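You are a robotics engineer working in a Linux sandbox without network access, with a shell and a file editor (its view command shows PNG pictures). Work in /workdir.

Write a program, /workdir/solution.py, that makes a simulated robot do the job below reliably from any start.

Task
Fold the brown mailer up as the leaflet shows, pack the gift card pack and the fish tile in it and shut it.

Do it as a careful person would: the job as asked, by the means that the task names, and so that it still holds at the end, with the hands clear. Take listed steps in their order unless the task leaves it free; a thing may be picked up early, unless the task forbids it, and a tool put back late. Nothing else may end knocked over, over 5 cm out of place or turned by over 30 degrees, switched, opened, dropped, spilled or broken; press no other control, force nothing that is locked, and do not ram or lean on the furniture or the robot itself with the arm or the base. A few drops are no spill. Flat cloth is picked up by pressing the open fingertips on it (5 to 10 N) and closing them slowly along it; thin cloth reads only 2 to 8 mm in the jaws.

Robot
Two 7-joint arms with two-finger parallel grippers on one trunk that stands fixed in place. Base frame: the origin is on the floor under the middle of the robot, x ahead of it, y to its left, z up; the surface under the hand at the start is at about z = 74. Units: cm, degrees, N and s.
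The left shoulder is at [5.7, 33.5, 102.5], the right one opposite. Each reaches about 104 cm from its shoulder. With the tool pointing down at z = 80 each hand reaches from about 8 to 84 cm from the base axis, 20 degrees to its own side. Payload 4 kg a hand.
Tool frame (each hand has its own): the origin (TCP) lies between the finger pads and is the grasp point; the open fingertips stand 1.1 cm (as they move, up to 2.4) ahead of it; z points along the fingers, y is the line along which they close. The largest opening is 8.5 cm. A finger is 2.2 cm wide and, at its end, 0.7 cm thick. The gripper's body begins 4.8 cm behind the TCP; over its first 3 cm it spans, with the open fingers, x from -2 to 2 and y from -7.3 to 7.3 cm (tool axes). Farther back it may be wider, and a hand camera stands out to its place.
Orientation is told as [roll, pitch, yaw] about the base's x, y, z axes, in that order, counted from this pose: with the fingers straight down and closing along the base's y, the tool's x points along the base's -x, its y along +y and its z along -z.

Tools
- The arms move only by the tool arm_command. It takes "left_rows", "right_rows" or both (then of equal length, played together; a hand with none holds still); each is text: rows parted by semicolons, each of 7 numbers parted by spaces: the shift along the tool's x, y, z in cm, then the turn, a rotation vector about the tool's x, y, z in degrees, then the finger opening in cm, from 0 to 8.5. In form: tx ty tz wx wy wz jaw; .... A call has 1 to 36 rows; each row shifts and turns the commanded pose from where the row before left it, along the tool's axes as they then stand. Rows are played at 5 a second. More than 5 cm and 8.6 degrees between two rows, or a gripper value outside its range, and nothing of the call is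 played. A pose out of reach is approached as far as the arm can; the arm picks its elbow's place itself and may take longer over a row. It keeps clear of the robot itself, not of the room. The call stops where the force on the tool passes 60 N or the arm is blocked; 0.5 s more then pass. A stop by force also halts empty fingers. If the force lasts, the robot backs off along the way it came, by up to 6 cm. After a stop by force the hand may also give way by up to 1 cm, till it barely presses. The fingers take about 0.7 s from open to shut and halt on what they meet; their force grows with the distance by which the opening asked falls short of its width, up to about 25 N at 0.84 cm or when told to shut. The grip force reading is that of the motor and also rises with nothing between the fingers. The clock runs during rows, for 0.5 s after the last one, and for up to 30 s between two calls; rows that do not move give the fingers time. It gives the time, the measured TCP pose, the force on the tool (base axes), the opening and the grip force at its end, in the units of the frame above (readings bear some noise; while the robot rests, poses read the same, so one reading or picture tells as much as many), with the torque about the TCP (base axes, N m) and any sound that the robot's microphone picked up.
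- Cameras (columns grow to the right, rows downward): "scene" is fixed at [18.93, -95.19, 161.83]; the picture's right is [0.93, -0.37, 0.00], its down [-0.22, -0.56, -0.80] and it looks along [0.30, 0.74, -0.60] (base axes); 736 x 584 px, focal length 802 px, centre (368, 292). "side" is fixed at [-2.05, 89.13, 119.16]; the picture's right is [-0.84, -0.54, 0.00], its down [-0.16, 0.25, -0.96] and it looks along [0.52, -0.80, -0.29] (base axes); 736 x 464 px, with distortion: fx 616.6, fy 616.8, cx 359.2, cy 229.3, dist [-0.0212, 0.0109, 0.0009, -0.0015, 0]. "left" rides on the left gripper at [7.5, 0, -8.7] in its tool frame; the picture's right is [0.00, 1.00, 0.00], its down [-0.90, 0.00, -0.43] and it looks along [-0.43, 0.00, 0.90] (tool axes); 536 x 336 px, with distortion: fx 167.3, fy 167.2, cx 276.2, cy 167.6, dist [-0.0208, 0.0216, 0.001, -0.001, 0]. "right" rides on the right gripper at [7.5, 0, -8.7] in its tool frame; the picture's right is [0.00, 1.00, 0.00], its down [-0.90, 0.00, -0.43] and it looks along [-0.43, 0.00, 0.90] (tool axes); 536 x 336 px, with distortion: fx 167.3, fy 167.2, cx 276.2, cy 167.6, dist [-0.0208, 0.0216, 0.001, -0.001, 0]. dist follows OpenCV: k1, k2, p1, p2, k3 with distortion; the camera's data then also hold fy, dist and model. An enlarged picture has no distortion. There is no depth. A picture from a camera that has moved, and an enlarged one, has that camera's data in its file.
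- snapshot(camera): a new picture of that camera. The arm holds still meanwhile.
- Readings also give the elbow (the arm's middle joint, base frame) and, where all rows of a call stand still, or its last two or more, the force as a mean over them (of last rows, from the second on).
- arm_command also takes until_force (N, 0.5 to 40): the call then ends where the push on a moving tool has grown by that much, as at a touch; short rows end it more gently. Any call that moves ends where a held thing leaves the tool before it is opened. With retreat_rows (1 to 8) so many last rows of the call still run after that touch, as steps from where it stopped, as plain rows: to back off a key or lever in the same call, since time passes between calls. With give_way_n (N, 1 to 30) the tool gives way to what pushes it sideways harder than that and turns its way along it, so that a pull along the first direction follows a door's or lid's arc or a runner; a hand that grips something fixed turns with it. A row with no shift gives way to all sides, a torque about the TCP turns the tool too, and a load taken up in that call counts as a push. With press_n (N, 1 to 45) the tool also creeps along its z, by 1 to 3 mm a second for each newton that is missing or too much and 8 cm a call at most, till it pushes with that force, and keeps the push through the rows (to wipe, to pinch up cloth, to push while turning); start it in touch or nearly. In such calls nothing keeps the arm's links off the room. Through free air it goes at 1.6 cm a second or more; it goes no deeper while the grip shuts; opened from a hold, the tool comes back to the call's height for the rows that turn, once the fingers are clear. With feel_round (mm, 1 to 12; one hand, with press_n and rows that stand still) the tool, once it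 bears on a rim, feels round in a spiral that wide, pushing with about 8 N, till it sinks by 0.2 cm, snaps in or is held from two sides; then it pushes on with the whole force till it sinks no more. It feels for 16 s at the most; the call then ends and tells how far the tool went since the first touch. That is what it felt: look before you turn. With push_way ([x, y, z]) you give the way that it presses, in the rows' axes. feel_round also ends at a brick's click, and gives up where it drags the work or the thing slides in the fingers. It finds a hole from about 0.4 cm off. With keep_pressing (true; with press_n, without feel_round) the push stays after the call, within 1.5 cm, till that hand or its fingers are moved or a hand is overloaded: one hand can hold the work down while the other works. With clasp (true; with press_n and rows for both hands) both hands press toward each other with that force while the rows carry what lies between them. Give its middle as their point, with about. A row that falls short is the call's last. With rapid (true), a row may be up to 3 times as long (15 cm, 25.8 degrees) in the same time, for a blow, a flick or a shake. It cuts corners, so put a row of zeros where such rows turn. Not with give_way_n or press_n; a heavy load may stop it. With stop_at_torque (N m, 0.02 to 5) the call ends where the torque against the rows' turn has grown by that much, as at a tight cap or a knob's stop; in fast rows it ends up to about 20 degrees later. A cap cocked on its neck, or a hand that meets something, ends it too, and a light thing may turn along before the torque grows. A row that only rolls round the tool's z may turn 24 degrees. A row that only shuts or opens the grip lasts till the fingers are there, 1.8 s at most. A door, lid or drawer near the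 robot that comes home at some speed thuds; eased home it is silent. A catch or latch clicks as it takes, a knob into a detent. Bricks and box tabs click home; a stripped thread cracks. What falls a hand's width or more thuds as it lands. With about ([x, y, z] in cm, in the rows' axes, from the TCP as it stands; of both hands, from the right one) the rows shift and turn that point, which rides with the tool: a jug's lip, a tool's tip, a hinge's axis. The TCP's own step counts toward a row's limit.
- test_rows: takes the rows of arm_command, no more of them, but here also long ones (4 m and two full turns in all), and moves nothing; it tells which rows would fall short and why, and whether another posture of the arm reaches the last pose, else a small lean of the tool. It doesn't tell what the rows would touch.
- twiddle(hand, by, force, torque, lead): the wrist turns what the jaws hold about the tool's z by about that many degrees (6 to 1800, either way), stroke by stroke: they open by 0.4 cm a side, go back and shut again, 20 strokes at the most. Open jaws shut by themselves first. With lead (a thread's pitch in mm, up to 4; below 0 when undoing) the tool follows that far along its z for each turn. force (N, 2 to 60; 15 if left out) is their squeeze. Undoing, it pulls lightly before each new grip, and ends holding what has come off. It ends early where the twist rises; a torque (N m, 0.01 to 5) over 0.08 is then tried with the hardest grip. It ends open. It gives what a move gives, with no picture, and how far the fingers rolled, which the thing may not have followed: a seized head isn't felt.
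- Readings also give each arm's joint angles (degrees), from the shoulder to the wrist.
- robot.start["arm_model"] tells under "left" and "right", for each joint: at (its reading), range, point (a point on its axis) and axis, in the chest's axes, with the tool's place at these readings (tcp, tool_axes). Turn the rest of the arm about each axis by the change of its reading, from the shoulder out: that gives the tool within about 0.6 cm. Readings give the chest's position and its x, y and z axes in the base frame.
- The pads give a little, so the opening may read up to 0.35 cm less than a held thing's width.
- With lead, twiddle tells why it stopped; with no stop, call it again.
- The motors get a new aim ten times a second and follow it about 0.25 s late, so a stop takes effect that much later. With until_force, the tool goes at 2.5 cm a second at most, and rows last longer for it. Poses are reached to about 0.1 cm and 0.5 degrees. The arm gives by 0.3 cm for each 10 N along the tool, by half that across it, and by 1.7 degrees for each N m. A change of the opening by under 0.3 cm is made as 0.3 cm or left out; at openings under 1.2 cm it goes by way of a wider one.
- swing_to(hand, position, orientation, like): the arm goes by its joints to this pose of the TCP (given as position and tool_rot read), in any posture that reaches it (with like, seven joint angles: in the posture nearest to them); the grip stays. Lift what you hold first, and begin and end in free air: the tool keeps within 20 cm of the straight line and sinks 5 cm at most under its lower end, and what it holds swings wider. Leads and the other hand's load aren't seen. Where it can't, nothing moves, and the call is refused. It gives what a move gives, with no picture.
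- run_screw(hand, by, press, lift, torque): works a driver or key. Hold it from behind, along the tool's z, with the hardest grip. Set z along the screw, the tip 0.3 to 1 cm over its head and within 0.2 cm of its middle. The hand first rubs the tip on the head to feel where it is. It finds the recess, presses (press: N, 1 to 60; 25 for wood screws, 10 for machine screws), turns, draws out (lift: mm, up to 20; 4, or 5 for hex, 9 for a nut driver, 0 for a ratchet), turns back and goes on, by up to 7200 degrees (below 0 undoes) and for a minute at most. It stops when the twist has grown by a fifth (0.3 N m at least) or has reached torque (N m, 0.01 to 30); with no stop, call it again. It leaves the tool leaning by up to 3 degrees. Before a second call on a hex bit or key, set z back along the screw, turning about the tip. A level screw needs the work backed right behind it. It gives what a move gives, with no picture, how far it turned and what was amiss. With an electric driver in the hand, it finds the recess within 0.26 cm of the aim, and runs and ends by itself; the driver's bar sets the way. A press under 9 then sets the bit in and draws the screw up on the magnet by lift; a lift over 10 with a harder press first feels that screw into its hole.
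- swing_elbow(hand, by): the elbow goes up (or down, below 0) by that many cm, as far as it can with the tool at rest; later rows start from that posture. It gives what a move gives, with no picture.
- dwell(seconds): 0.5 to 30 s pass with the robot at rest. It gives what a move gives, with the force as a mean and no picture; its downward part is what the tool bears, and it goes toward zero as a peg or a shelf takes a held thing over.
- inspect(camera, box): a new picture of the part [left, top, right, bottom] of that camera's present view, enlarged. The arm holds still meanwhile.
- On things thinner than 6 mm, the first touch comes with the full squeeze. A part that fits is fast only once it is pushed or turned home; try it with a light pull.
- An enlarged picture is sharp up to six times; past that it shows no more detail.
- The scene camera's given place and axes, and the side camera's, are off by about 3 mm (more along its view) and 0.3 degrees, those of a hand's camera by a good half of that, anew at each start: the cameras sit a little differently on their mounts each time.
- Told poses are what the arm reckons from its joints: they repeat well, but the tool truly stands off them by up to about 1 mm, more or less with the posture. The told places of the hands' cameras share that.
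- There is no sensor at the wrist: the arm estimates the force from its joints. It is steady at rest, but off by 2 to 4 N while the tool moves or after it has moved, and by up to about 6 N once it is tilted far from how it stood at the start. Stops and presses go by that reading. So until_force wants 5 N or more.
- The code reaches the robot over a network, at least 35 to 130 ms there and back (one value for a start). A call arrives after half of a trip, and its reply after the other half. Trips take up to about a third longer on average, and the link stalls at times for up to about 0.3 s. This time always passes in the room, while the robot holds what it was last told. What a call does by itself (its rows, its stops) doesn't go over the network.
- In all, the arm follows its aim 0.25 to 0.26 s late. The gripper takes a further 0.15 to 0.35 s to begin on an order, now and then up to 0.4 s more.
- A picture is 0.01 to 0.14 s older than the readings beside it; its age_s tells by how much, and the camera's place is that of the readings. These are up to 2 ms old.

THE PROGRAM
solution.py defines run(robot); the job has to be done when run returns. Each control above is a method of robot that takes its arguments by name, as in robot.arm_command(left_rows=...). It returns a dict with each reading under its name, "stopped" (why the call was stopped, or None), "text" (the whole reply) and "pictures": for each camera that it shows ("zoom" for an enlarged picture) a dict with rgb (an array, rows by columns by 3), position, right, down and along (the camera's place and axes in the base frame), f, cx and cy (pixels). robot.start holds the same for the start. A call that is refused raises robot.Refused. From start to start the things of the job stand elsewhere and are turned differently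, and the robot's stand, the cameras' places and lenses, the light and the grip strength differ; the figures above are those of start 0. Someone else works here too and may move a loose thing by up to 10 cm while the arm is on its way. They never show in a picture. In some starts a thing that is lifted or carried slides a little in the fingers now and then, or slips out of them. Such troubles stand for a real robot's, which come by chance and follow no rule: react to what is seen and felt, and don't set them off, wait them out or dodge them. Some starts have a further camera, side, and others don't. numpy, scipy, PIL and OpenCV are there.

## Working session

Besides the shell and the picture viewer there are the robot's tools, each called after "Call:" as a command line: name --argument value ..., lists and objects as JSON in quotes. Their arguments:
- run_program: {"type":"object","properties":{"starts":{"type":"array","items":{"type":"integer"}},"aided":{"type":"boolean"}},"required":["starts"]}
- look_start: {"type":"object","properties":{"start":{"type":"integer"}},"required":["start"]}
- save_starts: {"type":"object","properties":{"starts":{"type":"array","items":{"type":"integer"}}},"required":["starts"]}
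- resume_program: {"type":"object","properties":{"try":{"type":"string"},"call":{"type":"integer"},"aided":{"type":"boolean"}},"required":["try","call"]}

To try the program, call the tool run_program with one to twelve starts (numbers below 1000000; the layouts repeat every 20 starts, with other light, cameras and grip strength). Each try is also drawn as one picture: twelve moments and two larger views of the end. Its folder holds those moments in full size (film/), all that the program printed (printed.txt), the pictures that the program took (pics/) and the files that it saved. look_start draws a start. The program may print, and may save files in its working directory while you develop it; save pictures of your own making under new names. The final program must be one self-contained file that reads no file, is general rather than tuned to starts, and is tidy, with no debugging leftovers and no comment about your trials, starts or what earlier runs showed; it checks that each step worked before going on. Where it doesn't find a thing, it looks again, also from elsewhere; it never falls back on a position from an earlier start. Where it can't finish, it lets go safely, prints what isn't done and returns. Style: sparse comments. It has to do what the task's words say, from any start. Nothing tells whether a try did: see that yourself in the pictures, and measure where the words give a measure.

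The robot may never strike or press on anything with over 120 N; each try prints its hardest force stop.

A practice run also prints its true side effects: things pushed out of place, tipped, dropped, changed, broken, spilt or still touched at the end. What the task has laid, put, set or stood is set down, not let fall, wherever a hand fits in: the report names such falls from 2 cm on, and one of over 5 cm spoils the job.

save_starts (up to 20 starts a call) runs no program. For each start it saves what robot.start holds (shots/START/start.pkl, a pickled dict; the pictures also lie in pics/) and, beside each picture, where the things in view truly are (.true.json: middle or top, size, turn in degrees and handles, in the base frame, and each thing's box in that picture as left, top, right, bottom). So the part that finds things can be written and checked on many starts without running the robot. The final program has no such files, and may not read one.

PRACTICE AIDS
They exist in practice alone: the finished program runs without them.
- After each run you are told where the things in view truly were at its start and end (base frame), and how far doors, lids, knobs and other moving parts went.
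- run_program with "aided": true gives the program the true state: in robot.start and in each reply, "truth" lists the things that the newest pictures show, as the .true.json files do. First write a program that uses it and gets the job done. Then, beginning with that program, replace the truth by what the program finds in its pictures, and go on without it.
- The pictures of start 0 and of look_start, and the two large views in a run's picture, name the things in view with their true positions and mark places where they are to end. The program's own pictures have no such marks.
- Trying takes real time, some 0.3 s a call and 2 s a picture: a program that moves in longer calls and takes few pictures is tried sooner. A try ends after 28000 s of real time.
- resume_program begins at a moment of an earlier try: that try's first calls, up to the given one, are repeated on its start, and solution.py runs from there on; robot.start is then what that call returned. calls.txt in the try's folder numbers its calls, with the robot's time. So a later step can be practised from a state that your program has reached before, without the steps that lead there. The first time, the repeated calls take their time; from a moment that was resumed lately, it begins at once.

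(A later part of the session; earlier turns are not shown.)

```bash
cd /workdir; ls; wc -l src/*; cat src/a_base.py
```

```text
dev
pics
runs
shots
solution.py
src
start0
  251 src/a_base.py
  293 src/b_see.py
  636 src/c_job.py
   13 src/d_run.py
 1193 total
"""Fold the mailer as its leaflet shows, pack the gift card pack and the fish tile in it and shut it.

Lengths are in cm, angles in degrees. The mailer has its own axes: u to its right, v toward the lid,
z up from the table. A waypoint is (fingertip place, tool axes, jaw opening); None keeps a value.
"""
import re

import cv2
import numpy as np
from scipy.spatial.transform import Rotation

X, Y, Z = np.eye(3)
HANDS = ('left', 'right')
SIDE = {'left': -1, 'right': 1}
SHOULDER = {'left': np.array([5.7, 33.5, 102.5]), 'right': np.array([5.7, -33.5, 102.5])}


class Trouble(Exception):
    """A move didn't go as planned; the step may be tried again."""


class Unfinished(Exception):
    """The job can't go on."""


def vec(*v):
    return np.array(v, float)


def unit(v):
    return v / np.linalg.norm(v)


def cs(angle):
    return np.cos(np.radians(angle)), np.sin(np.radians(angle))


def wrap(angle, period=360):
    return (angle + period / 2) % period - period / 2


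def turned(rotvec):
    return Rotation.from_rotvec(rotvec, degrees=True).as_matrix()


def rpy(roll, pitch, yaw):
    return Rotation.from_euler('xyz', [roll, pitch, yaw], degrees=True).as_matrix() @ np.diag([-1.0, 1.0, -1.0])


def axes(z, y):
    z = unit(z)
    y = unit(y - z * (y @ z))
    return np.column_stack([np.cross(y, z), y, z])


DOWN = rpy(0, 0, 0)


def ahead(jaw):
    """How far the fingertips stand ahead of the TCP."""
    return np.sqrt(5.75 ** 2 - (jaw / 2 - 0.55) ** 2) - 3.3


def pad(point, rot, jaw, toward):
    """Waypoint that puts the inner edge of the fingertip on the side `toward` at the point."""
    return point - np.sign(rot[:, 1] @ toward) * jaw / 2 * rot[:, 1], rot, jaw


def girth(rot, way):
    """How far the shut fingertips stand out from their middle along a direction."""
    return abs(rot[:, 0] @ way) + 0.6 * abs(rot[:, 1] @ way)


def touch(point, rot, way):
    """Waypoint at which the shut fingertips, going along `way`, meet the point."""
    return point - way * girth(rot, way), rot, 0


def wrist_range(hand, tip, rot=DOWN):
    return np.linalg.norm(tip - 33.4 * rot[:, 2] - SHOULDER[hand])


def hands(side):
    """The hand on that side of the mailer, and the other one."""
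    return ('right', 'left') if side > 0 else ('left', 'right')


class Frame:
    def __init__(self, x, y, yaw, z):
        self.x, self.y, self.yaw = x, y, yaw
        self.origin = vec(x, y, z)
        c, s = cs(yaw)
        self.rot = np.array([[c, -s, 0], [s, c, 0], [0, 0, 1]])
        self.U, self.V = self.rot[:, 0], self.rot[:, 1]

    def __call__(self, u, v, z):
        return self.origin + self.rot @ vec(u, v, z)

    def local(self, point):
        return (point - self.origin) @ self.rot

    def lean(self, to_u, to_v, closing):
        """Tool axes of a hand that points down, its wrist leaning by these angles toward u and v."""
        return axes(-(Z + self.U * np.tan(np.radians(to_u)) + self.V * np.tan(np.radians(to_v))), closing)

    def toward(self, other, share):
        return Frame(self.x + (other.x - self.x) * share, self.y + (other.y - self.y) * share,
                     self.yaw + wrap(other.yaw - self.yaw) * share, self.origin[2])

    def near(self, other, shift, turn):
        return np.hypot(self.x - other.x, self.y - other.y) <= shift and abs(wrap(self.yaw - other.yaw)) <= turn


class Arms:
    """Turns waypoints into rows and keeps track of the commanded poses."""

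    def __init__(self, robot):
        self.robot = robot
        self.reply = robot.start
        self.aim = {}
        self.holding = None
        self.heard = ''
        for hand in HANDS:
            jaw = self.opening(hand)
            self.aim[hand] = (*self.pose(hand), jaw if jaw > 0.4 else 0)

    def pose(self, hand):
        return np.array(self.reply[hand + '_position']), rpy(*self.reply[hand + '_tool_rot'])

    def opening(self, hand):
        return float(np.clip(self.reply[hand + '_opening'], 0, 8.5))

    def tip(self, hand):
        place, rot = self.pose(hand)
        return place + rot[:, 2] * ahead(self.opening(hand))

    def aimed_tip(self, hand):
        place, rot, jaw = self.aim[hand]
        return place + rot[:, 2] * ahead(jaw)

    def lift_force(self, hand):
        return self.reply[hand + '_wrist_force'][2]

    def sync(self, *which):
        for hand in which or HANDS:
            self.aim[hand] = (*self.pose(hand), self.aim[hand][2])

    def take(self, reply):
        self.reply = reply
        self.heard += ' '.join(re.findall(r'heard: (.*)', reply['text']))

    def wait(self, seconds):
        self.take(self.robot.dwell(seconds=seconds))

    def swing(self, hand, position, like):
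        self.take(self.robot.swing_to(hand=hand, position=list(position), orientation=[0, 0, 0], like=like))
        self.sync(hand)

    def trace(self, ways, step, turn):
        """Poses row by row; the hands pass their n-th waypoints together."""
        now = {hand: (self.aimed_tip(hand), *self.aim[hand][1:]) for hand in ways}
        poses = {hand: [] for hand in ways}
        for i in range(max(map(len, ways.values()))):
            legs, count = {}, 1
            for hand, way in ways.items():
                goal = [old if new is None else new for old, new in zip(now[hand], way[min(i, len(way) - 1)])]
                spin = Rotation.from_matrix(now[hand][1].T @ goal[1]).as_rotvec(degrees=True)
                shift = goal[0] - now[hand][0]
                legs[hand] = (now[hand], shift, spin, goal[2])
                count = max(count, int(np.ceil(max(np.linalg.norm(shift) / step, np.linalg.norm(spin) / turn) - 1e-6)))
                now[hand] = goal
            for hand, ((tip, rot, jaw), shift, spin, last_jaw) in legs.items():
                for share in np.arange(1, count + 1) / count:
                    r, j = rot @ turned(spin * share), jaw + (last_jaw - jaw) * share
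                    poses[hand].append((tip + shift * share - r[:, 2] * ahead(j), r, j))
        return poses

    def rows(self, hand, poses):
        place, rot, jaw = self.aim[hand]
        rows = []
        for p, r, jaw in poses:
            shift, spin = rot.T @ (p - place), Rotation.from_matrix(rot.T @ r).as_rotvec(degrees=True)
            shift *= min(1, 4.9 / (np.linalg.norm(shift) + 1e-9))
            spin *= min(1, 8.5 / (np.linalg.norm(spin) + 1e-9))
            rows.append(' '.join('%.4f' % n for n in (*shift, *spin, abs(jaw))))
            place, rot = place + rot @ shift, rot @ turned(spin)
        return ';'.join(rows), (place, rot, jaw)

    def go(self, ways, step=2.0, turn=8.0, may_stop=False, **options):
        """Moves along waypoints, given by hand. Returns why it stopped early, or None."""
        ways = {hand: [way] if isinstance(way, tuple) else way for hand, way in ways.items()}
        if self.holding and self.holding[0] in ways:
            self.holding = None
        poses = self.trace(ways, step, turn)
        done, restarts = 0, 0
        while done < len(next(iter(poses.values()))):
            call = {hand: self.rows(hand, poses[hand][done:done + 36]) for hand in ways}
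            self.take(self.robot.arm_command(**{hand + '_rows': call[hand][0] for hand in ways}, **options))
            self.aim.update({hand: call[hand][1] for hand in ways})
            stopped, text = self.reply['stopped'], self.reply['text']
            if 'out of reach' in text:
                self.sync()
                raise Trouble('a pose is out of reach')
            if not stopped:
                done += 36
                continue
            # A stop slackens both arms, so a hand that holds the work down has to press again.
            self.sync()
            if self.holding:
                self.bear(*self.holding)
            if may_stop:
                return stopped
            row = re.search(r'row (\d+)', stopped)
            if 'held thing left' not in stopped or not row or restarts > 3:
                raise Trouble(stopped)
            restarts += 1
            done += int(row[1]) - 1
        return None

    def jaws(self, hand, opening):
        self.go({hand: (None, None, opening)})

    def bear(self, hand, force, idle):
        """Adjusts the downward push of a hand in touch; `idle` is its force reading in free air."""
        others, self.holding = self.holding, None
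        for _ in range(5):
            lack = force - (self.lift_force(hand) - idle)
            if abs(lack) < 4:
                break
            goal = self.aimed_tip(hand) - Z * np.clip(lack / 25, -0.6, 0.8)
            self.go({hand: (goal, None, None)}, step=0.4, may_stop=True)
        self.holding = others

    def hold_down(self, hand, point, rot, force):
        self.go({hand: [(point + Z * 8, rot, 0), (point + Z * 1.8, rot, 0)]}, step=3)
        idle = self.lift_force(hand)
        self.go({hand: (point - Z * 0.4, rot, 0)}, step=0.5)
        self.bear(hand, force, idle)
        self.holding = (hand, force, idle)

    def ease(self, force):
        hand, _, idle = self.holding
        self.holding = (hand, force, idle)
        self.bear(*self.holding)

    def pinch(self, hand):
        self.jaws(hand, 0)
        if self.opening(hand) < 0.12:
            raise Trouble('the fingers missed the card')
```

```bash
cd /workdir; cat src/b_see.py
```

```text
def slab(outline, thickness):
    return np.array([(u, v, z, 1) for z in (0, thickness) for u, v in outline], float)


def mailer_panels():
    """name: (parent, point on the crease, way from the crease into the panel, corners), as it lies flat."""
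    def both(*half):
        return [*half, *((-u, v) for u, v in half)]

    panels = {
        'base': (None, None, None, both((9.83, -6.15), (9.83, 6.15))),
        'front': ('base', (0, -6.15), (0, -1), both((9.5, -6.15), (9.5, -12.2))),
        'back': ('base', (0, 6.15), (0, 1), both((9.5, 6.15), (9.5, 12.23))),
        'lid': ('back', (0, 12.23), (0, 1), both((8.7, 12.23), (8.7, 24.2))),
        'tuck': ('lid', (0, 24.2), (0, 1), both((8.25, 24.2), (8.25, 27.3), (7.9, 28.5), (7.1, 29.3), (5.95, 29.6))),
    }
    for s in (-1, 1):
        def put(name, parent, crease, outline):
            panels[name, s] = (parent, (s * crease, 0), (s, 0), [(s * u, v) for u, v in outline])

        def band(u0, u1, v0, v1):
            return [(u0, -v0), (u0, v0), (u1, -v1), (u1, v1)]

        ear = [(9.5, 6.4), (15.2, 6.4), (15.2, 10.4), (12.7, 11.8), (9.5, 12.0)]
        put('front ear', 'front', 9.5, [(u, -v) for u, v in ear])
        put('back ear', 'back', 9.5, ear)
        put('outer', 'base', 9.83, band(9.83, 15.94, 6.27, 6.27))
        put('ridge', ('outer', s), 15.94, band(15.94, 16.62, 6.27, 6.27))
        put('inner', ('ridge', s), 16.62, band(16.62, 22.55, 5.85, 5.55))
        put('wing', 'lid', 8.7, [(8.7, 12.3), (10.7, 12.9), (12.35, 14.1), (13.45, 15.7), (13.85, 17.5),
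                                 (13.85, 21.6), (8.7, 23.3)])
    return {name: (*rest, slab(outline, 0.3)) for name, (*rest, outline) in panels.items()}


PANELS = mailer_panels()
HINGES = [name for name in PANELS if name != 'base']
ITEMS = {'gift card pack': (5.5, 8.8, 1.6), 'fish tile': (5.4, 6.8, 1.6)}


class Thing:
    """A shape with its state: x, y, yaw, the height z that it stands at, and any hinge angles."""

    def __init__(self, name, **state):
        self.name = name
        self.state = state

    def __getitem__(self, key):
        return self.state[key]

    def frame(self, state=None):
        state = state or self.state
        return Frame(state['x'], state['y'], state['yaw'], state['z'])

    def put(self, frame):
        self.state.update(x=frame.x, y=frame.y, yaw=frame.yaw)

    def parts(self, state=None):
        """Corners of its convex parts in the base frame."""
        state = state or self.state
        frame = self.frame(state)
        root = np.column_stack([frame.rot, frame.origin])
        if self.name in ITEMS:
            w, l, h = ITEMS[self.name]
            return [slab([(a * w / 2, b * l / 2) for a in (-1, 1) for b in (-1, 1)], h) @ root.T]
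        placed, parts = {}, []
        for name, (parent, crease, way, corners) in PANELS.items():
            place = placed.get(parent, root)
            if parent and state[name]:
                (c, s), (a, b), pivot = cs(state[name]), way, vec(*crease, 0.15)
                fold = np.eye(4)
                fold[:3, :3] = [[c * a * a + b * b, 0, -s * a], [0, c * b * b + a * a, -s * b], [s * a, s * b, c]]
                fold[:3, 3] = pivot - fold[:3, :3] @ pivot
                place = place @ fold
            placed[name] = place
            parts.append(corners @ place.T)
        return parts

    def corners(self, state=None):
        return np.vstack(self.parts(state))


class Camera:
    def __init__(self, place, rot, f, centre):
        self.place, self.rot, self.f, self.centre = place, rot, f, centre

    def project(self, points):
        d = (points - self.place) @ self.rot.T
        return d[..., :2] / np.maximum(d[..., 2:], 0.5) * self.f + self.centre

    def shrunk(self, by):
        return Camera(self.place, self.rot, self.f / by, (self.centre + 0.5) / by - 0.5)

    def silhouette(self, parts, shape):
        mask = np.zeros(shape, np.uint8)
        points = (self.project(np.vstack(parts)) * 16).astype(np.int32)
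        at = 0
        for part in parts:
            cv2.fillConvexPoly(mask, cv2.convexHull(points[at:at + len(part)]), 1, shift=4)
            at += len(part)
        return mask


class View(Camera):
    """A picture with its pixels sorted by colour, judged against the table's green in the same picture."""

    def __init__(self, picture, height):
        rot = np.array([picture[k] for k in ('right', 'down', 'along')])
        super().__init__(np.array(picture['position']), rot, picture['f'], vec(picture['cx'], picture['cy']) - 0.5)
        rgb = cv2.GaussianBlur(picture['rgb'].astype(np.float32), (0, 0), 0.8) + 4
        self.shape = rgb.shape[:2]
        light = rgb[..., 1]
        red, blue = np.log(rgb[..., 0] / light), np.log(rgb[..., 2] / light)
        greenish = (red < -0.09) & (blue < 0) & (light > 35)
        if greenish.sum() > 2000:
            red0, blue0, light0 = (np.median(c[greenish]) for c in (red, blue, light))
        else:
            red0, blue0, light0 = -0.24, -0.21, 90
        red, blue, light = red - red0, blue - blue0, light / light0
        warm, off = 0.96 * red - 0.28 * blue, 0.28 * red + 0.96 * blue
        self.green = (warm < 0.17) & (np.abs(off) < 0.14) & (light > 0.25) & (light < 1.9)
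        self.brown = (warm > 0.23) & (off < 0.14) & (off > -0.7) & (light > 0.42)
        # Blur spreads the bright card's hue over the table, so their border is drawn at half brightness.
        near = np.ones((7, 7), np.uint8)
        bright, dark = cv2.dilate(rgb[..., 0], near), cv2.erode(rgb[..., 0], near)
        border = (cv2.dilate(self.green.view(np.uint8), near) & cv2.dilate(self.brown.view(np.uint8), near)) > 0
        border &= (bright > 1.8 * dark) & (light > 0.42) & (off < 0.14) & (2 * rgb[..., 0] < bright + dark)
        self.green |= border
        self.brown &= ~border
        self.white = (off > 0.15) & (off < 0.45) & (np.abs(warm - 0.18) < 0.16) & (light > 1.3)
        self.marks = {'gift card pack': (red > 0.85) & (red + blue > 0.5) & (light > 0.3),
                      'fish tile': (blue - red > 0.35) & (blue > 0.4) & (light > 0.25)}
        self.brown &= ~self.marks['gift card pack']
        self.lit = light > 1.2
        self.ground = self.on_plane(height)

    def on_plane(self, height):
        """Where the ray of each pixel meets a level plane, as x and y."""
        rows, cols = np.indices(self.shape, np.float32)
        rays = np.dstack([(cols - self.centre[0]) / self.f, (rows - self.centre[1]) / self.f, np.ones(self.shape)]) @ self.rot
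        return self.place[:2] + rays[..., :2] * ((self.place[2] - height) / np.maximum(-rays[..., 2:], 1e-3))

    def evidence(self, name, table):
        """Above 0 where a pixel shows that thing, below 0 where it shows what lies behind."""
        over = table.at(table.open, self.ground)
        if name in ITEMS:
            return (over & (self.lit & ~self.green & ~self.brown | self.marks[name])) - self.green.astype(np.float32)
        behind = ~over & (self.ground[..., 0] > table.foot - 2)
        return (self.brown * (over + 0.3 * behind) - self.green - (self.white & behind)).astype(np.float32)


class Table:
    """A map of the table top, half a centimetre to the cell."""
    LOW, CELLS = vec(5, -90), (220, 360)

    def __init__(self, views, z):
        self.z = z
        self.points = np.dstack([*(np.indices(self.CELLS) / 2 + self.LOW[:, None, None]), np.full(self.CELLS, z)])
        green = self.gather(views, [v.green for v in views]) > 0
        self.top = self.hull(self.opened(green, 15))
        if self.top.sum() < 8000:
            raise Trouble('the table is not in view')
        self.edge = np.percentile(self.points[self.top][:, 0], 0.2)
        paper = self.opened((self.gather(views, [v.white for v in views]) > 0) & ~green & self.top, 5)
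        paper = self.largest(paper & (self.points[..., 0] > self.edge + 30))
        self.leaflet = self.hull(paper) if paper.sum() > 300 else paper & False
        self.foot = self.points[self.leaflet][:, 0].min() if self.leaflet.any() else self.edge + 48
        self.open = (self.room(self.top) > 0.7) & (self.room(~self.leaflet) > 1.2)
        beyond = self.leaflet.any(0) & (self.points[..., 0] > self.foot - 1)
        self.open &= ~beyond

    def gather(self, views, masks, z=0.0):
        """In how many of the pictures each cell, seen z above the table, lies in the mask."""
        count = np.zeros(self.CELLS, int)
        for view, mask in zip(views, masks):
            at = view.project(self.points + Z * z).astype(np.float32)
            count += cv2.remap(mask.astype(np.uint8), at[..., 0], at[..., 1], cv2.INTER_NEAREST)
        return count

    def at(self, layer, points):
        cells = np.rint((np.asarray(points)[..., :2] - self.LOW) * 2).astype(int)
        return layer[np.clip(cells[..., 0], 0, self.CELLS[0] - 1), np.clip(cells[..., 1], 0, self.CELLS[1] - 1)]

    def cover(self, parts):
        mask = np.zeros(self.CELLS, np.uint8)
        for part in parts:
            cells = np.rint((np.asarray(part)[:, 1::-1] - self.LOW[::-1]) * 2).astype(np.int32)
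            cv2.fillConvexPoly(mask, cv2.convexHull(cells), 1)
        return mask > 0

    def hull(self, mask):
        return self.cover([self.points[mask]]) if mask.any() else mask

    @staticmethod
    def room(mask):
        """Distance from each cell to the nearest one outside the mask."""
        return cv2.distanceTransform(mask.astype(np.uint8), cv2.DIST_L2, 5) / 2

    @staticmethod
    def opened(mask, size):
        return cv2.morphologyEx(mask.astype(np.uint8), cv2.MORPH_OPEN, np.ones((size, size), np.uint8)) > 0

    @staticmethod
    def largest(mask):
        count, labels, stats, _ = cv2.connectedComponentsWithStats(mask.astype(np.uint8))
        return labels == 1 + np.argmax(stats[1:, cv2.CC_STAT_AREA]) if count > 1 else mask


class Fit:
    """Fits the outline of a thing to pictures."""

    def __init__(self, thing, views, table, free=None):
        self.thing, self.views, self.table = thing, views, table
        self.free = free or {}
        self.expected = dict(thing.state)
        self.fine = [(view, view.evidence(thing.name, table)) for view in views]
        self.coarse = [(view.shrunk(3), cv2.resize(e, None, fx=1 / 3, fy=1 / 3, interpolation=cv2.INTER_AREA))
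                       for view, e in self.fine]

    def score(self, state, layers):
        """Area in square cm on which outline and pictures agree, less a little for unexpected angles."""
        parts = self.thing.parts(state)
        total = 0.0
        for camera, evidence in layers:
            pixel = np.linalg.norm(camera.place - parts[0].mean(0)) / camera.f
            total += cv2.sumElems(cv2.copyTo(evidence, camera.silhouette(parts, evidence.shape)))[0] * pixel ** 2
        return total - 0.02 * sum(abs(state[k] - self.expected[k]) for k in self.free)

    def climb(self, state, layers, sizes):
        moves = [{'x': 1}, {'y': 1}, {'yaw': 12 if self.thing.name in ITEMS else 3.5}, *({k: 8} for k in self.free)]
        moves += [{'x': a, 'y': b, 'yaw': c} for a, b, c in ((1, 1, 0), (1, -1, 0), (0, 1, 4), (0, 1, -4))]
        if 'back' in self.free and 'lid' in self.free:
            moves.append({'back': 8, 'lid': -12})
        best = self.score(state, layers)
        for size in sizes:
            for _ in range(12):
                before = best
                for move in moves:
                    for sign in (size, -size):
                        trial = {**state, **{k: state[k] + sign * d for k, d in move.items()}}
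                        if all(self.free[k][0] <= trial[k] <= self.free[k][1] for k in move if k in self.free):
                            score = self.score(trial, layers)
                            if score > best:
                                state, best = trial, score
                                break
                if best == before:
                    break
        return best, state

    def refine(self, state):
        state = self.climb(state, self.coarse, (1.5, 0.6))[1]
        for key, (low, high) in self.free.items():
            trials = [state, *({**state, key: angle} for angle in np.arange(low, high + 1, 10))]
            state = max(trials, key=lambda trial: self.score(trial, self.coarse))
        state = self.climb(state, self.coarse, (1.0, 0.4))[1]
        return self.climb(state, self.fine, (0.3, 0.12, 0.05))[1]

    def search(self):
        """A state to start from, wherever on the table the thing lies."""
        thing, table = self.thing, self.table
        if thing.name in ITEMS:
            seen = table.gather(self.views, [v.marks[thing.name] for v in self.views], 1.6) > 0
            blob, least, span = table.largest(seen & table.open), 8, 180
        else:
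            seen = table.gather(self.views, [v.brown for v in self.views]) > 0
            blob, least, span = table.largest(table.opened(seen & table.open, 7)), 400, 360
        if blob.sum() < least:
            return None
        middle = table.points[blob].mean(0)
        trials = []
        for yaw in range(0, span, 12):
            state = {**thing.state, 'x': 50.0, 'y': 0.0, 'yaw': float(wrap(yaw))}
            shift = middle - table.points[table.cover(thing.parts(state))].mean(0)
            state.update(x=50 + shift[0], y=shift[1])
            trials.append((self.score(state, self.coarse), state))
        trials.sort(key=lambda trial: -trial[0])
        return max((self.climb(state, self.coarse, (2, 0.8)) for _, state in trials[:5]), key=lambda t: t[0])[1]

    def misfit(self, state):
        """Share of the pixels along the outline that speak against it; 1 if too few of them tell anything."""
        parts = self.thing.parts(state)
        wrong = told = right_inside = length = 0
        for view, evidence in self.fine:
            pixel = np.linalg.norm(view.place - parts[0].mean(0)) / view.f
            mask = view.silhouette(parts, view.shape)
            depth_in, depth_out = (cv2.distanceTransform(m, cv2.DIST_L2, 3) * pixel for m in (mask, 1 - mask))
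            inside, outside = (evidence[(d > 0.3 + 1.5 * pixel) & (d < 0.9 + 2.5 * pixel)] for d in (depth_in, depth_out))
            wrong += (inside < -0.5).sum() + (outside > 0.5).sum()
            told += (np.abs(inside) > 0.5).sum() + (np.abs(outside) > 0.5).sum()
            right_inside += (inside > 0.5).sum()
            length += inside.size
        return wrong / told if right_inside > 0.2 * length > 0 else 1.0
```

```bash
cd /workdir; sed -n 1,330p src/c_job.py
```

```text
POSTURE = {'left': [5, 15, 35, 75, -10, 85, -145], 'right': [-5, 15, -35, 75, 10, 85, 145]}
SURVEYS = [(42, 22, 38), (52, 34, 36), (36, 16, 42)]
WALL, FOLD, LID = (0, 120), (0, 130), (-70, 100)


class Job:
    def __init__(self, robot):
        self.robot = robot
        self.arms = Arms(robot)
        self.go = self.arms.go
        self.z = 74.0
        self.table = None
        self.box = Thing('mailer', x=45.0, y=0.0, yaw=-90.0, z=self.z)
        self.box.state.update(dict.fromkeys(HINGES, 0.0))
        self.items = {name: Thing(name, x=45.0, y=0.0, yaw=0.0, z=self.z) for name in ITEMS}
        self.slots = {}
        self.mounts = {}
        for hand in HANDS:
            picture, (place, rot) = robot.start['pictures'][hand], self.arms.pose(hand)
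            self.mounts[hand] = ((np.array(picture['position']) - place) @ rot,
                                 np.array([picture[k] for k in ('right', 'down', 'along')]) @ rot,
                                 picture['f'], vec(picture['cx'], picture['cy']), vec(*picture['rgb'].shape[1::-1]))

    # Seeing

    def view(self, hand, points=None):
        """A picture by a hand's camera, enlarged around the points."""
        offset, turn, f, centre, size = self.mounts[hand]
        low, high = vec(0, 0), size
        if points is not None:
            place, rot = self.arms.pose(hand)
            at = Camera(place + rot @ offset, turn @ rot.T, f, centre).project(points)
            at = np.clip(at, 0, size)
            half = size / 2 * np.clip(((np.ptp(at, axis=0) + 50) / size).max(), 0.25, 1)
            middle = np.clip((at.min(0) + at.max(0)) / 2, half, size - half)
            low, high = middle - half, middle + half
        reply = self.robot.inspect(camera=hand, box=[int(round(n)) for n in (*low, *high)])
        return View(reply['pictures']['zoom'], self.z)

    def survey(self, which=0):
        x, y, height = SURVEYS[which]
        self.go({hand: (vec(x, -SIDE[hand] * y, self.z + height), DOWN, 0) for hand in HANDS}, step=4)
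        return [self.view(hand) for hand in HANDS]

    def fit(self, thing, views, free=None, search=False):
        """Brings the thing's state up to date, if the pictures bear one out."""
        fit = Fit(thing, views, self.table, free)
        for start in (lambda: thing.state, fit.search)[:1 + search]:
            state = start()
            if state:
                state = fit.refine(state)
                if fit.misfit(state) < 0.12:
                    thing.state = state
                    return True
        return False

    def find(self, thing, free=None):
        for which in range(len(SURVEYS)):
            if self.fit(thing, self.survey(which), free, search=True):
                return
        raise Unfinished('the %s is not to be seen' % thing.name)

    def stand_by(self):
        f = self.box.frame()
        x, y = np.clip(f.x + 4, 40, 56), np.clip(f.y, -20, 20)
        self.go({hand: (vec(x, y - SIDE[hand] * 20, self.z + 28), DOWN, 0) for hand in HANDS}, step=4)

    def look(self, free=None):
        """Measures the mailer's place and the hinges in `free` from both sides."""
        for _ in range(2):
            before = self.box.frame()
            self.stand_by()
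            if not self.fit(self.box, [self.view(hand, self.box.corners()) for hand in HANDS], free):
                self.find(self.box, free)
            if self.box.frame().near(before, 3, 10):
                return

    def confirm(self, cameras=HANDS):
        """A last look from close by: is the mailer still where the move was planned for?"""
        fit = Fit(self.box, [self.view(hand, self.box.corners()) for hand in cameras], self.table)
        state = fit.climb(self.box.state, fit.coarse, (2, 0.8, 0.3))[1]
        if not self.box.frame(state).near(self.box.frame(), 1.0, 4) and fit.misfit(self.box.state) > 0.15:
            raise Trouble('the mailer has been moved')

    def start(self):
        arms = self.arms
        self.go({hand: (vec(*arms.tip(hand)[:2], self.z + 34), DOWN, 0) for hand in HANDS}, step=4)
        x, y, height = SURVEYS[0]
        self.go({hand: (vec(x, -SIDE[hand] * y, self.z + height), DOWN, 0) for hand in HANDS}, step=4)
        for hand in HANDS:
            # The wrist has to be wound the way that leaves room for the turns to come.
            if arms.reply[hand + '_joint angles'][6] * SIDE[hand] < 0:
                arms.swing(hand, arms.pose(hand)[0], POSTURE[hand])
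        views = []
        for which in range(2):
            views += self.survey(which)
        self.table = Table(views, self.z)
        for thing in (self.box, *self.items.values()):
            if not self.fit(thing, views, search=True):
                self.find(thing)
        self.feel_table()
        self.table = Table(views, self.z)

    def feel_table(self):
        table = self.table
        things = [thing.corners() for thing in (self.box, *self.items.values())]
        room = table.room(table.open & ~table.cover(things))
        reach = np.linalg.norm(table.points - vec(48, -22, self.z), axis=2)
        spot = table.points.reshape(-1, 3)[np.argmax(np.minimum(room, 7) - 0.1 * reach)]
        hand = 'right' if spot[1] < 10 else 'left'
        self.go({hand: [(spot + Z * 20, DOWN, 0), (spot + Z * 2, DOWN, 0)]}, step=4)
        if not self.go({hand: (spot - Z * 2, DOWN, 0)}, step=0.15, may_stop=True, until_force=6):
            raise Unfinished('the table is not at the height expected')
        self.z = self.arms.tip(hand)[2]
        self.go({hand: (spot + Z * 28, DOWN, 0)}, step=4)
        for thing in (self.box, *self.items.values()):
            thing.state['z'] = self.z

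    # Where the mailer lies for each part of the work

    def laid_out(self, y=2, yaw=-90):
        """Midway between the robot and the leaflet."""
        reach = self.flat_at(Frame(0, y, yaw, self.z))[:, 0]
        return Frame(min(max(self.table.edge + 21.5, 18 - reach.min()), self.table.foot - 1.6 - reach.max()), y, yaw, self.z)

    def drawn_in(self):
        return Frame(np.clip(39, self.table.edge + 8, self.table.edge + 12), -6, -100, self.z)

    def middle(self):
        return Frame(max(46, self.table.edge + 14), 0, -90, self.z)

    def flat_at(self, frame):
        return self.box.corners({**self.box.state, **dict.fromkeys(HINGES, 0), 'x': frame.x, 'y': frame.y, 'yaw': frame.yaw})

    def route(self):
        """Frames that take the flat blank to where it is laid out, clear of the leaflet."""
        first, last = self.box.frame(), self.laid_out()
        turn = int(abs(wrap(last.yaw - first.yaw)) / 4) + 2
        turning = [self.laid_out(f.y, f.yaw) for f in (first.toward(last, share) for share in np.linspace(0, 1, turn))]
        slide = int(abs(turning[0].x - first.x))
        return [first.toward(turning[0], i / (slide + 1)) for i in range(slide + 1)] + turning

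    # The two things to be packed

    def in_the_way(self):
        drawn, middle = self.drawn_in(), self.middle()
        zones = [self.flat_at(f) for f in (*self.route(), drawn)]
        zones.append([drawn(u, v, 0) for u in (0, 25) for v in (4, 20)])
        zones.append([middle(u, v, 0) for u in (-26, 26) for v in (-10, 10)])
        return self.table.cover(zones)

    def is_clear(self, item):
        return self.table.at(self.table.room(~self.in_the_way()), item.corners()).min() > 1

    def take_up(self, item):
        """Grips a thing across its width. Returns the hand."""
        arms = self.arms
        hand = 'left' if item['y'] > self.box['y'] else 'right'
        for _ in range(4):
            f = item.frame()
            yaw = wrap(f.yaw + 90 + SIDE[hand] * 25, 180) - SIDE[hand] * 25
            rot = rpy(0, -15, yaw)
            self.go({hand: [(vec(*arms.tip(hand)[:2], self.z + 24), None, None), (f(0, 0, 16), rot, 7.4),
                            (f(0, 0, 6), rot, 7.4)]}, step=4)
            if not self.fit(item, [self.view(hand, item.corners())]):
                self.go({hand: (f(0, 0, 24), rot, 7.4)}, step=4)
                self.find(item)
            if item.frame().near(f, 1.0, 12):
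                break
        else:
            raise Trouble('the %s does not lie still' % item.name)
        f = item.frame()
        rot = rpy(0, -15, yaw + wrap(f.yaw + 90 - yaw, 180))
        self.go({hand: [(f(0, 0, 3), rot, 7.4), (f(0, 0, 0.7), rot, 7.4)]}, step=1.2)
        arms.jaws(hand, ITEMS[item.name][0] + 0.3)
        arms.jaws(hand, ITEMS[item.name][0] - 0.9)
        self.go({hand: (f(0, 0, 1.8), rot, None)}, step=0.6)
        self.still_held(hand, item)
        return hand

    def still_held(self, hand, item):
        if abs(self.arms.opening(hand) - ITEMS[item.name][0]) > 0.5:
            raise Trouble('the %s is not in the fingers' % item.name)

    def park(self, item):
        table = self.table
        others = [other.corners() for other in self.items.values() if other is not item]
        side = 'left' if item['y'] > self.box['y'] else 'right'
        reach = np.linalg.norm(table.points + Z * 33 - SHOULDER[side], axis=2)
        room = np.minimum.reduce([table.room(~self.in_the_way()) - 5.5, table.room(table.top) - 5,
                                  table.room(~table.leaflet) - 9, table.room(~table.cover(others)) - 7, reach - 38, 66 - reach])
        way = np.linalg.norm(table.points - item.frame().origin, axis=2)
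        spot = table.points.reshape(-1, 3)[np.argmax(np.minimum(room, 1) * 20 - way)]
        hand = self.take_up(item)
        rot = rpy(0, -15, 0)
        self.go({hand: (spot + Z * 1.8, rot, None)}, step=2.5)
        self.still_held(hand, item)
        self.go({hand: (spot + Z * 0.7, rot, None)}, step=0.4)
        self.arms.jaws(hand, 7.4)
        item.put(Frame(*spot[:2], -90, self.z))
        self.go({hand: (spot + Z * 12, rot, 7.4)}, step=3)

    def look_at(self, item):
        hand = 'left' if item['y'] > self.box['y'] else 'right'
        found = self.fit(item, [self.view(hand, item.corners())])
        self.go({hand: (vec(*self.arms.tip(hand)[:2], self.z + 26), None, None)}, step=4)
        if not found:
            self.find(item)

    def pack(self, item):
        hand = self.take_up(item)
        f, s = self.box.frame(), SIDE[hand]
        slot = -s if s in self.slots.values() else s
        rot = turned(f.V * -slot * 10) @ rpy(0, -15, f.yaw + 90)
        self.go({hand: (f(s * 18, -1, 1.8), rpy(0, -15, f.yaw + 90), None)}, step=2.5)
        self.still_held(hand, item)
        self.go({hand: [(f(s * 17, -1, 8.5), rot, None), (f(slot * 2, -0.4, 8.8), rot, None),
                        (f(slot * 3.7, 0, 2.6), rot, None)]}, step=2.5)
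        self.still_held(hand, item)
        self.go({hand: (f(slot * 3.7, 0, 1.57), rot, None)}, step=0.4)
        self.arms.jaws(hand, 6.2)
        self.go({hand: [(f(slot * 2.5, -0.5, 5), rot, 6.2), (f(slot * 2, -3, 14), rot, 6.2), (f(s * 20, -4, 20), DOWN, 0)]})

    def look_inside(self, item):
        """Notes the side of the mailer on which the thing lies in it, or else finds it on the table."""
        self.look()
        f = self.box.frame()
        seen = []
        for hand in HANDS:
            s = SIDE[hand]
            self.go({hand: (f(s * 9, 2, 27), DOWN, 0)}, step=4)
            view = self.view(hand, self.box.corners())
            self.stand_by()
            seen = (view.on_plane(self.z + 1.9)[view.marks[item.name]] - f.origin[:2]) @ f.rot[:2, :2]
            seen = seen[(np.abs(seen) < (9.3, 6.3)).all(1)]
            if len(seen) > 150:
                self.slots[item.name] = 1 if np.median(seen[:, 0]) > 0 else -1
                return
        self.find(item)

    # Folding

    def shove(self):
        """Slides the flat blank between two fingertips set in opposite notches of its outline."""
        frames, table = self.route(), self.table
        room = table.room(table.top)

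        def tip(f, su, sv, gap):
            U, V = f.U * su, f.V * sv
            return f(su * 15.2, sv * 6.27, 0) + U * (girth(DOWN, U) + gap) + V * (girth(DOWN, V) + gap)

        def merit(notches):
            count, apart = 0, 99
            for f in frames:
                tips = {hand: tip(f, *notches[hand], 0.7) for hand in HANDS}
                if tips['left'][1] - tips['right'][1] < -8 or not all(27 < wrist_range(*tip) < 70 for tip in tips.items()):
                    break
                count, apart = count + 1, min(apart, tips['left'][1] - tips['right'][1])
            on_table = count > 1 and all(table.at(room, tip(f, *notches[hand], 0.2)) > 0
                                         for f in frames[:count] for hand in HANDS)
            return on_table, count, apart

        notches = max(({'left': (su, sv), 'right': (-su, -sv)} for su in (-1, 1) for sv in (-1, 1)), key=merit)
        on_table, count, _ = merit(notches)
        if count < 2:
            raise Unfinished('the blank is out of reach')
        first, last, level = frames[0], frames[count - 1], Z * (-0.12 if on_table else 0.08)
        self.go({hand: [(tip(first, *notches[hand], 1) + Z * z, DOWN, 0) for z in (22, 6)] for hand in HANDS}, step=4)
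        self.confirm()
        self.go({hand: [(tip(first, *notches[hand], 1) + z, DOWN, 0) for z in (Z, level)] for hand in HANDS}, step=1)
        self.go({hand: [(tip(f, *notches[hand], 0.25) + level, DOWN, 0) for f in frames[:count]] for hand in HANDS}, step=0.8)
        self.box.put(last)
        self.go({hand: [(tip(last, *notches[hand], 0.8) + z, DOWN, 0) for z in (level, Z * 3, Z * 20)] for hand in HANDS}, step=3)

    def turn_up(self, hand, crease, out, length, closing, jaw=4.5, depth=2.0):
        """Lifts a flat panel by rubbing one fingertip up its free edge, then scoops it upright and pinches it."""
        def at(r, z, lean=7, opening=jaw):
            c, s = cs(lean)
            return pad(crease + out * r + Z * z, axes(-(Z * c + out * s), closing), opening, out)

        self.go({hand: [at(length + 0.9, 6), at(length + 0.9, 1.5)]})
        self.go({hand: at(length + 0.9, -0.15)}, step=0.5)
        self.go({hand: at(length - 1.1, -0.1)}, step=0.25)
        arc = [(length - 1.1 - 0.003 * angle, *cs(angle)) for angle in range(3, 58, 3)]
        self.go({hand: [at(r * c + 0.15 * s, 0.15 + r * s - 0.15 * c) for r, c, s in arc]})
        self.arms.wait(2)
        self.go({hand: [at(length * 0.75 + 0.5, length * 0.6), at(length + 0.6, 2.5, 10), at(length + 0.6, 0.7, 14)]}, step=1)
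        self.go({hand: [at(2.5, 1, 14), at(1, 1.6, 10), at(0.2, depth + 0.1, 0), at(0.3, depth + 0.1, 0, 0.7)]}, step=0.6)
        self.go({hand: (crease + Z * (depth + 0.15), None, None)})
        self.arms.pinch(hand)

    def fold_front(self):
        f = self.box.frame()
        lean = f.lean(-45, 15, -f.U)

        def grip(f, angle, r=2.0, jaw=0):
            c, s = cs(angle)
            return f(2.5, -6.15 - r * c, 0.15 + r * s), f.lean(0, angle - 90, f.V), jaw

        self.go({'left': [(f(-10, 2, 18), lean, 0), (f(0, 2, 8), lean, 0)],
                 'right': [(f(14, -10, 18), f.lean(0, 0, f.V), 4.5), (f(2.5, -11, 8), f.lean(0, 0, f.V), 4.5)]}, step=3)
        self.confirm()
        self.arms.hold_down('left', f(0, 2, 0), lean, 34)
        self.turn_up('right', f(2.5, -6.15, 0), -f.V, 6.05, f.V)
        self.go({'left': [(f(-3, 2, 4), lean, 0), (f(-24, 4, 20), DOWN, 0)]}, step=3)
        goal = self.drawn_in()
        self.go({'right': [grip(f.toward(goal, share), 90) for share in np.linspace(0, 1, 6)]}, step=1.5)
        self.box.put(goal)
        self.go({'right': [grip(goal, angle) for angle in np.linspace(90, 146, 13)]})
        self.arms.wait(5)
        self.go({'right': [grip(goal, angle) for angle in np.linspace(146, 90, 8)]})
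        self.box.state['front'] = 88
        self.go({'right': [grip(goal, 90, 2, 3), grip(goal, 90, 12, 3), (goal(16, -2, 22), DOWN, 0)]})

    def fold_back(self):
        """Raises lid and back wall together by the tuck flap, then creases the back wall from behind."""
        arms, f = self.arms, self.box.frame()
        U, V = f.U, f.V
        on_lid, on_base = f.lean(-25, -32, -U * 0.8 + V * 0.6), f.lean(-10, -27, -U)

        def behind(lean, side=10):
            return f.lean(side, lean, V)

        def flap(angle, r=2.0, jaw=0):
            (c, s), tilt = cs(angle), max(90, angle + 5)
            return f(0, 6.15 + 18.05 * c + r * cs(tilt)[0], 0.15 + 18.05 * s + r * cs(tilt)[1]), behind(90 - tilt, 0), jaw

        def wall(angle):
            c, s = cs(angle)
            return f(0, 6.15 + 4.6 * c, 0.15 + 4.6 * s), behind(48), 0
```

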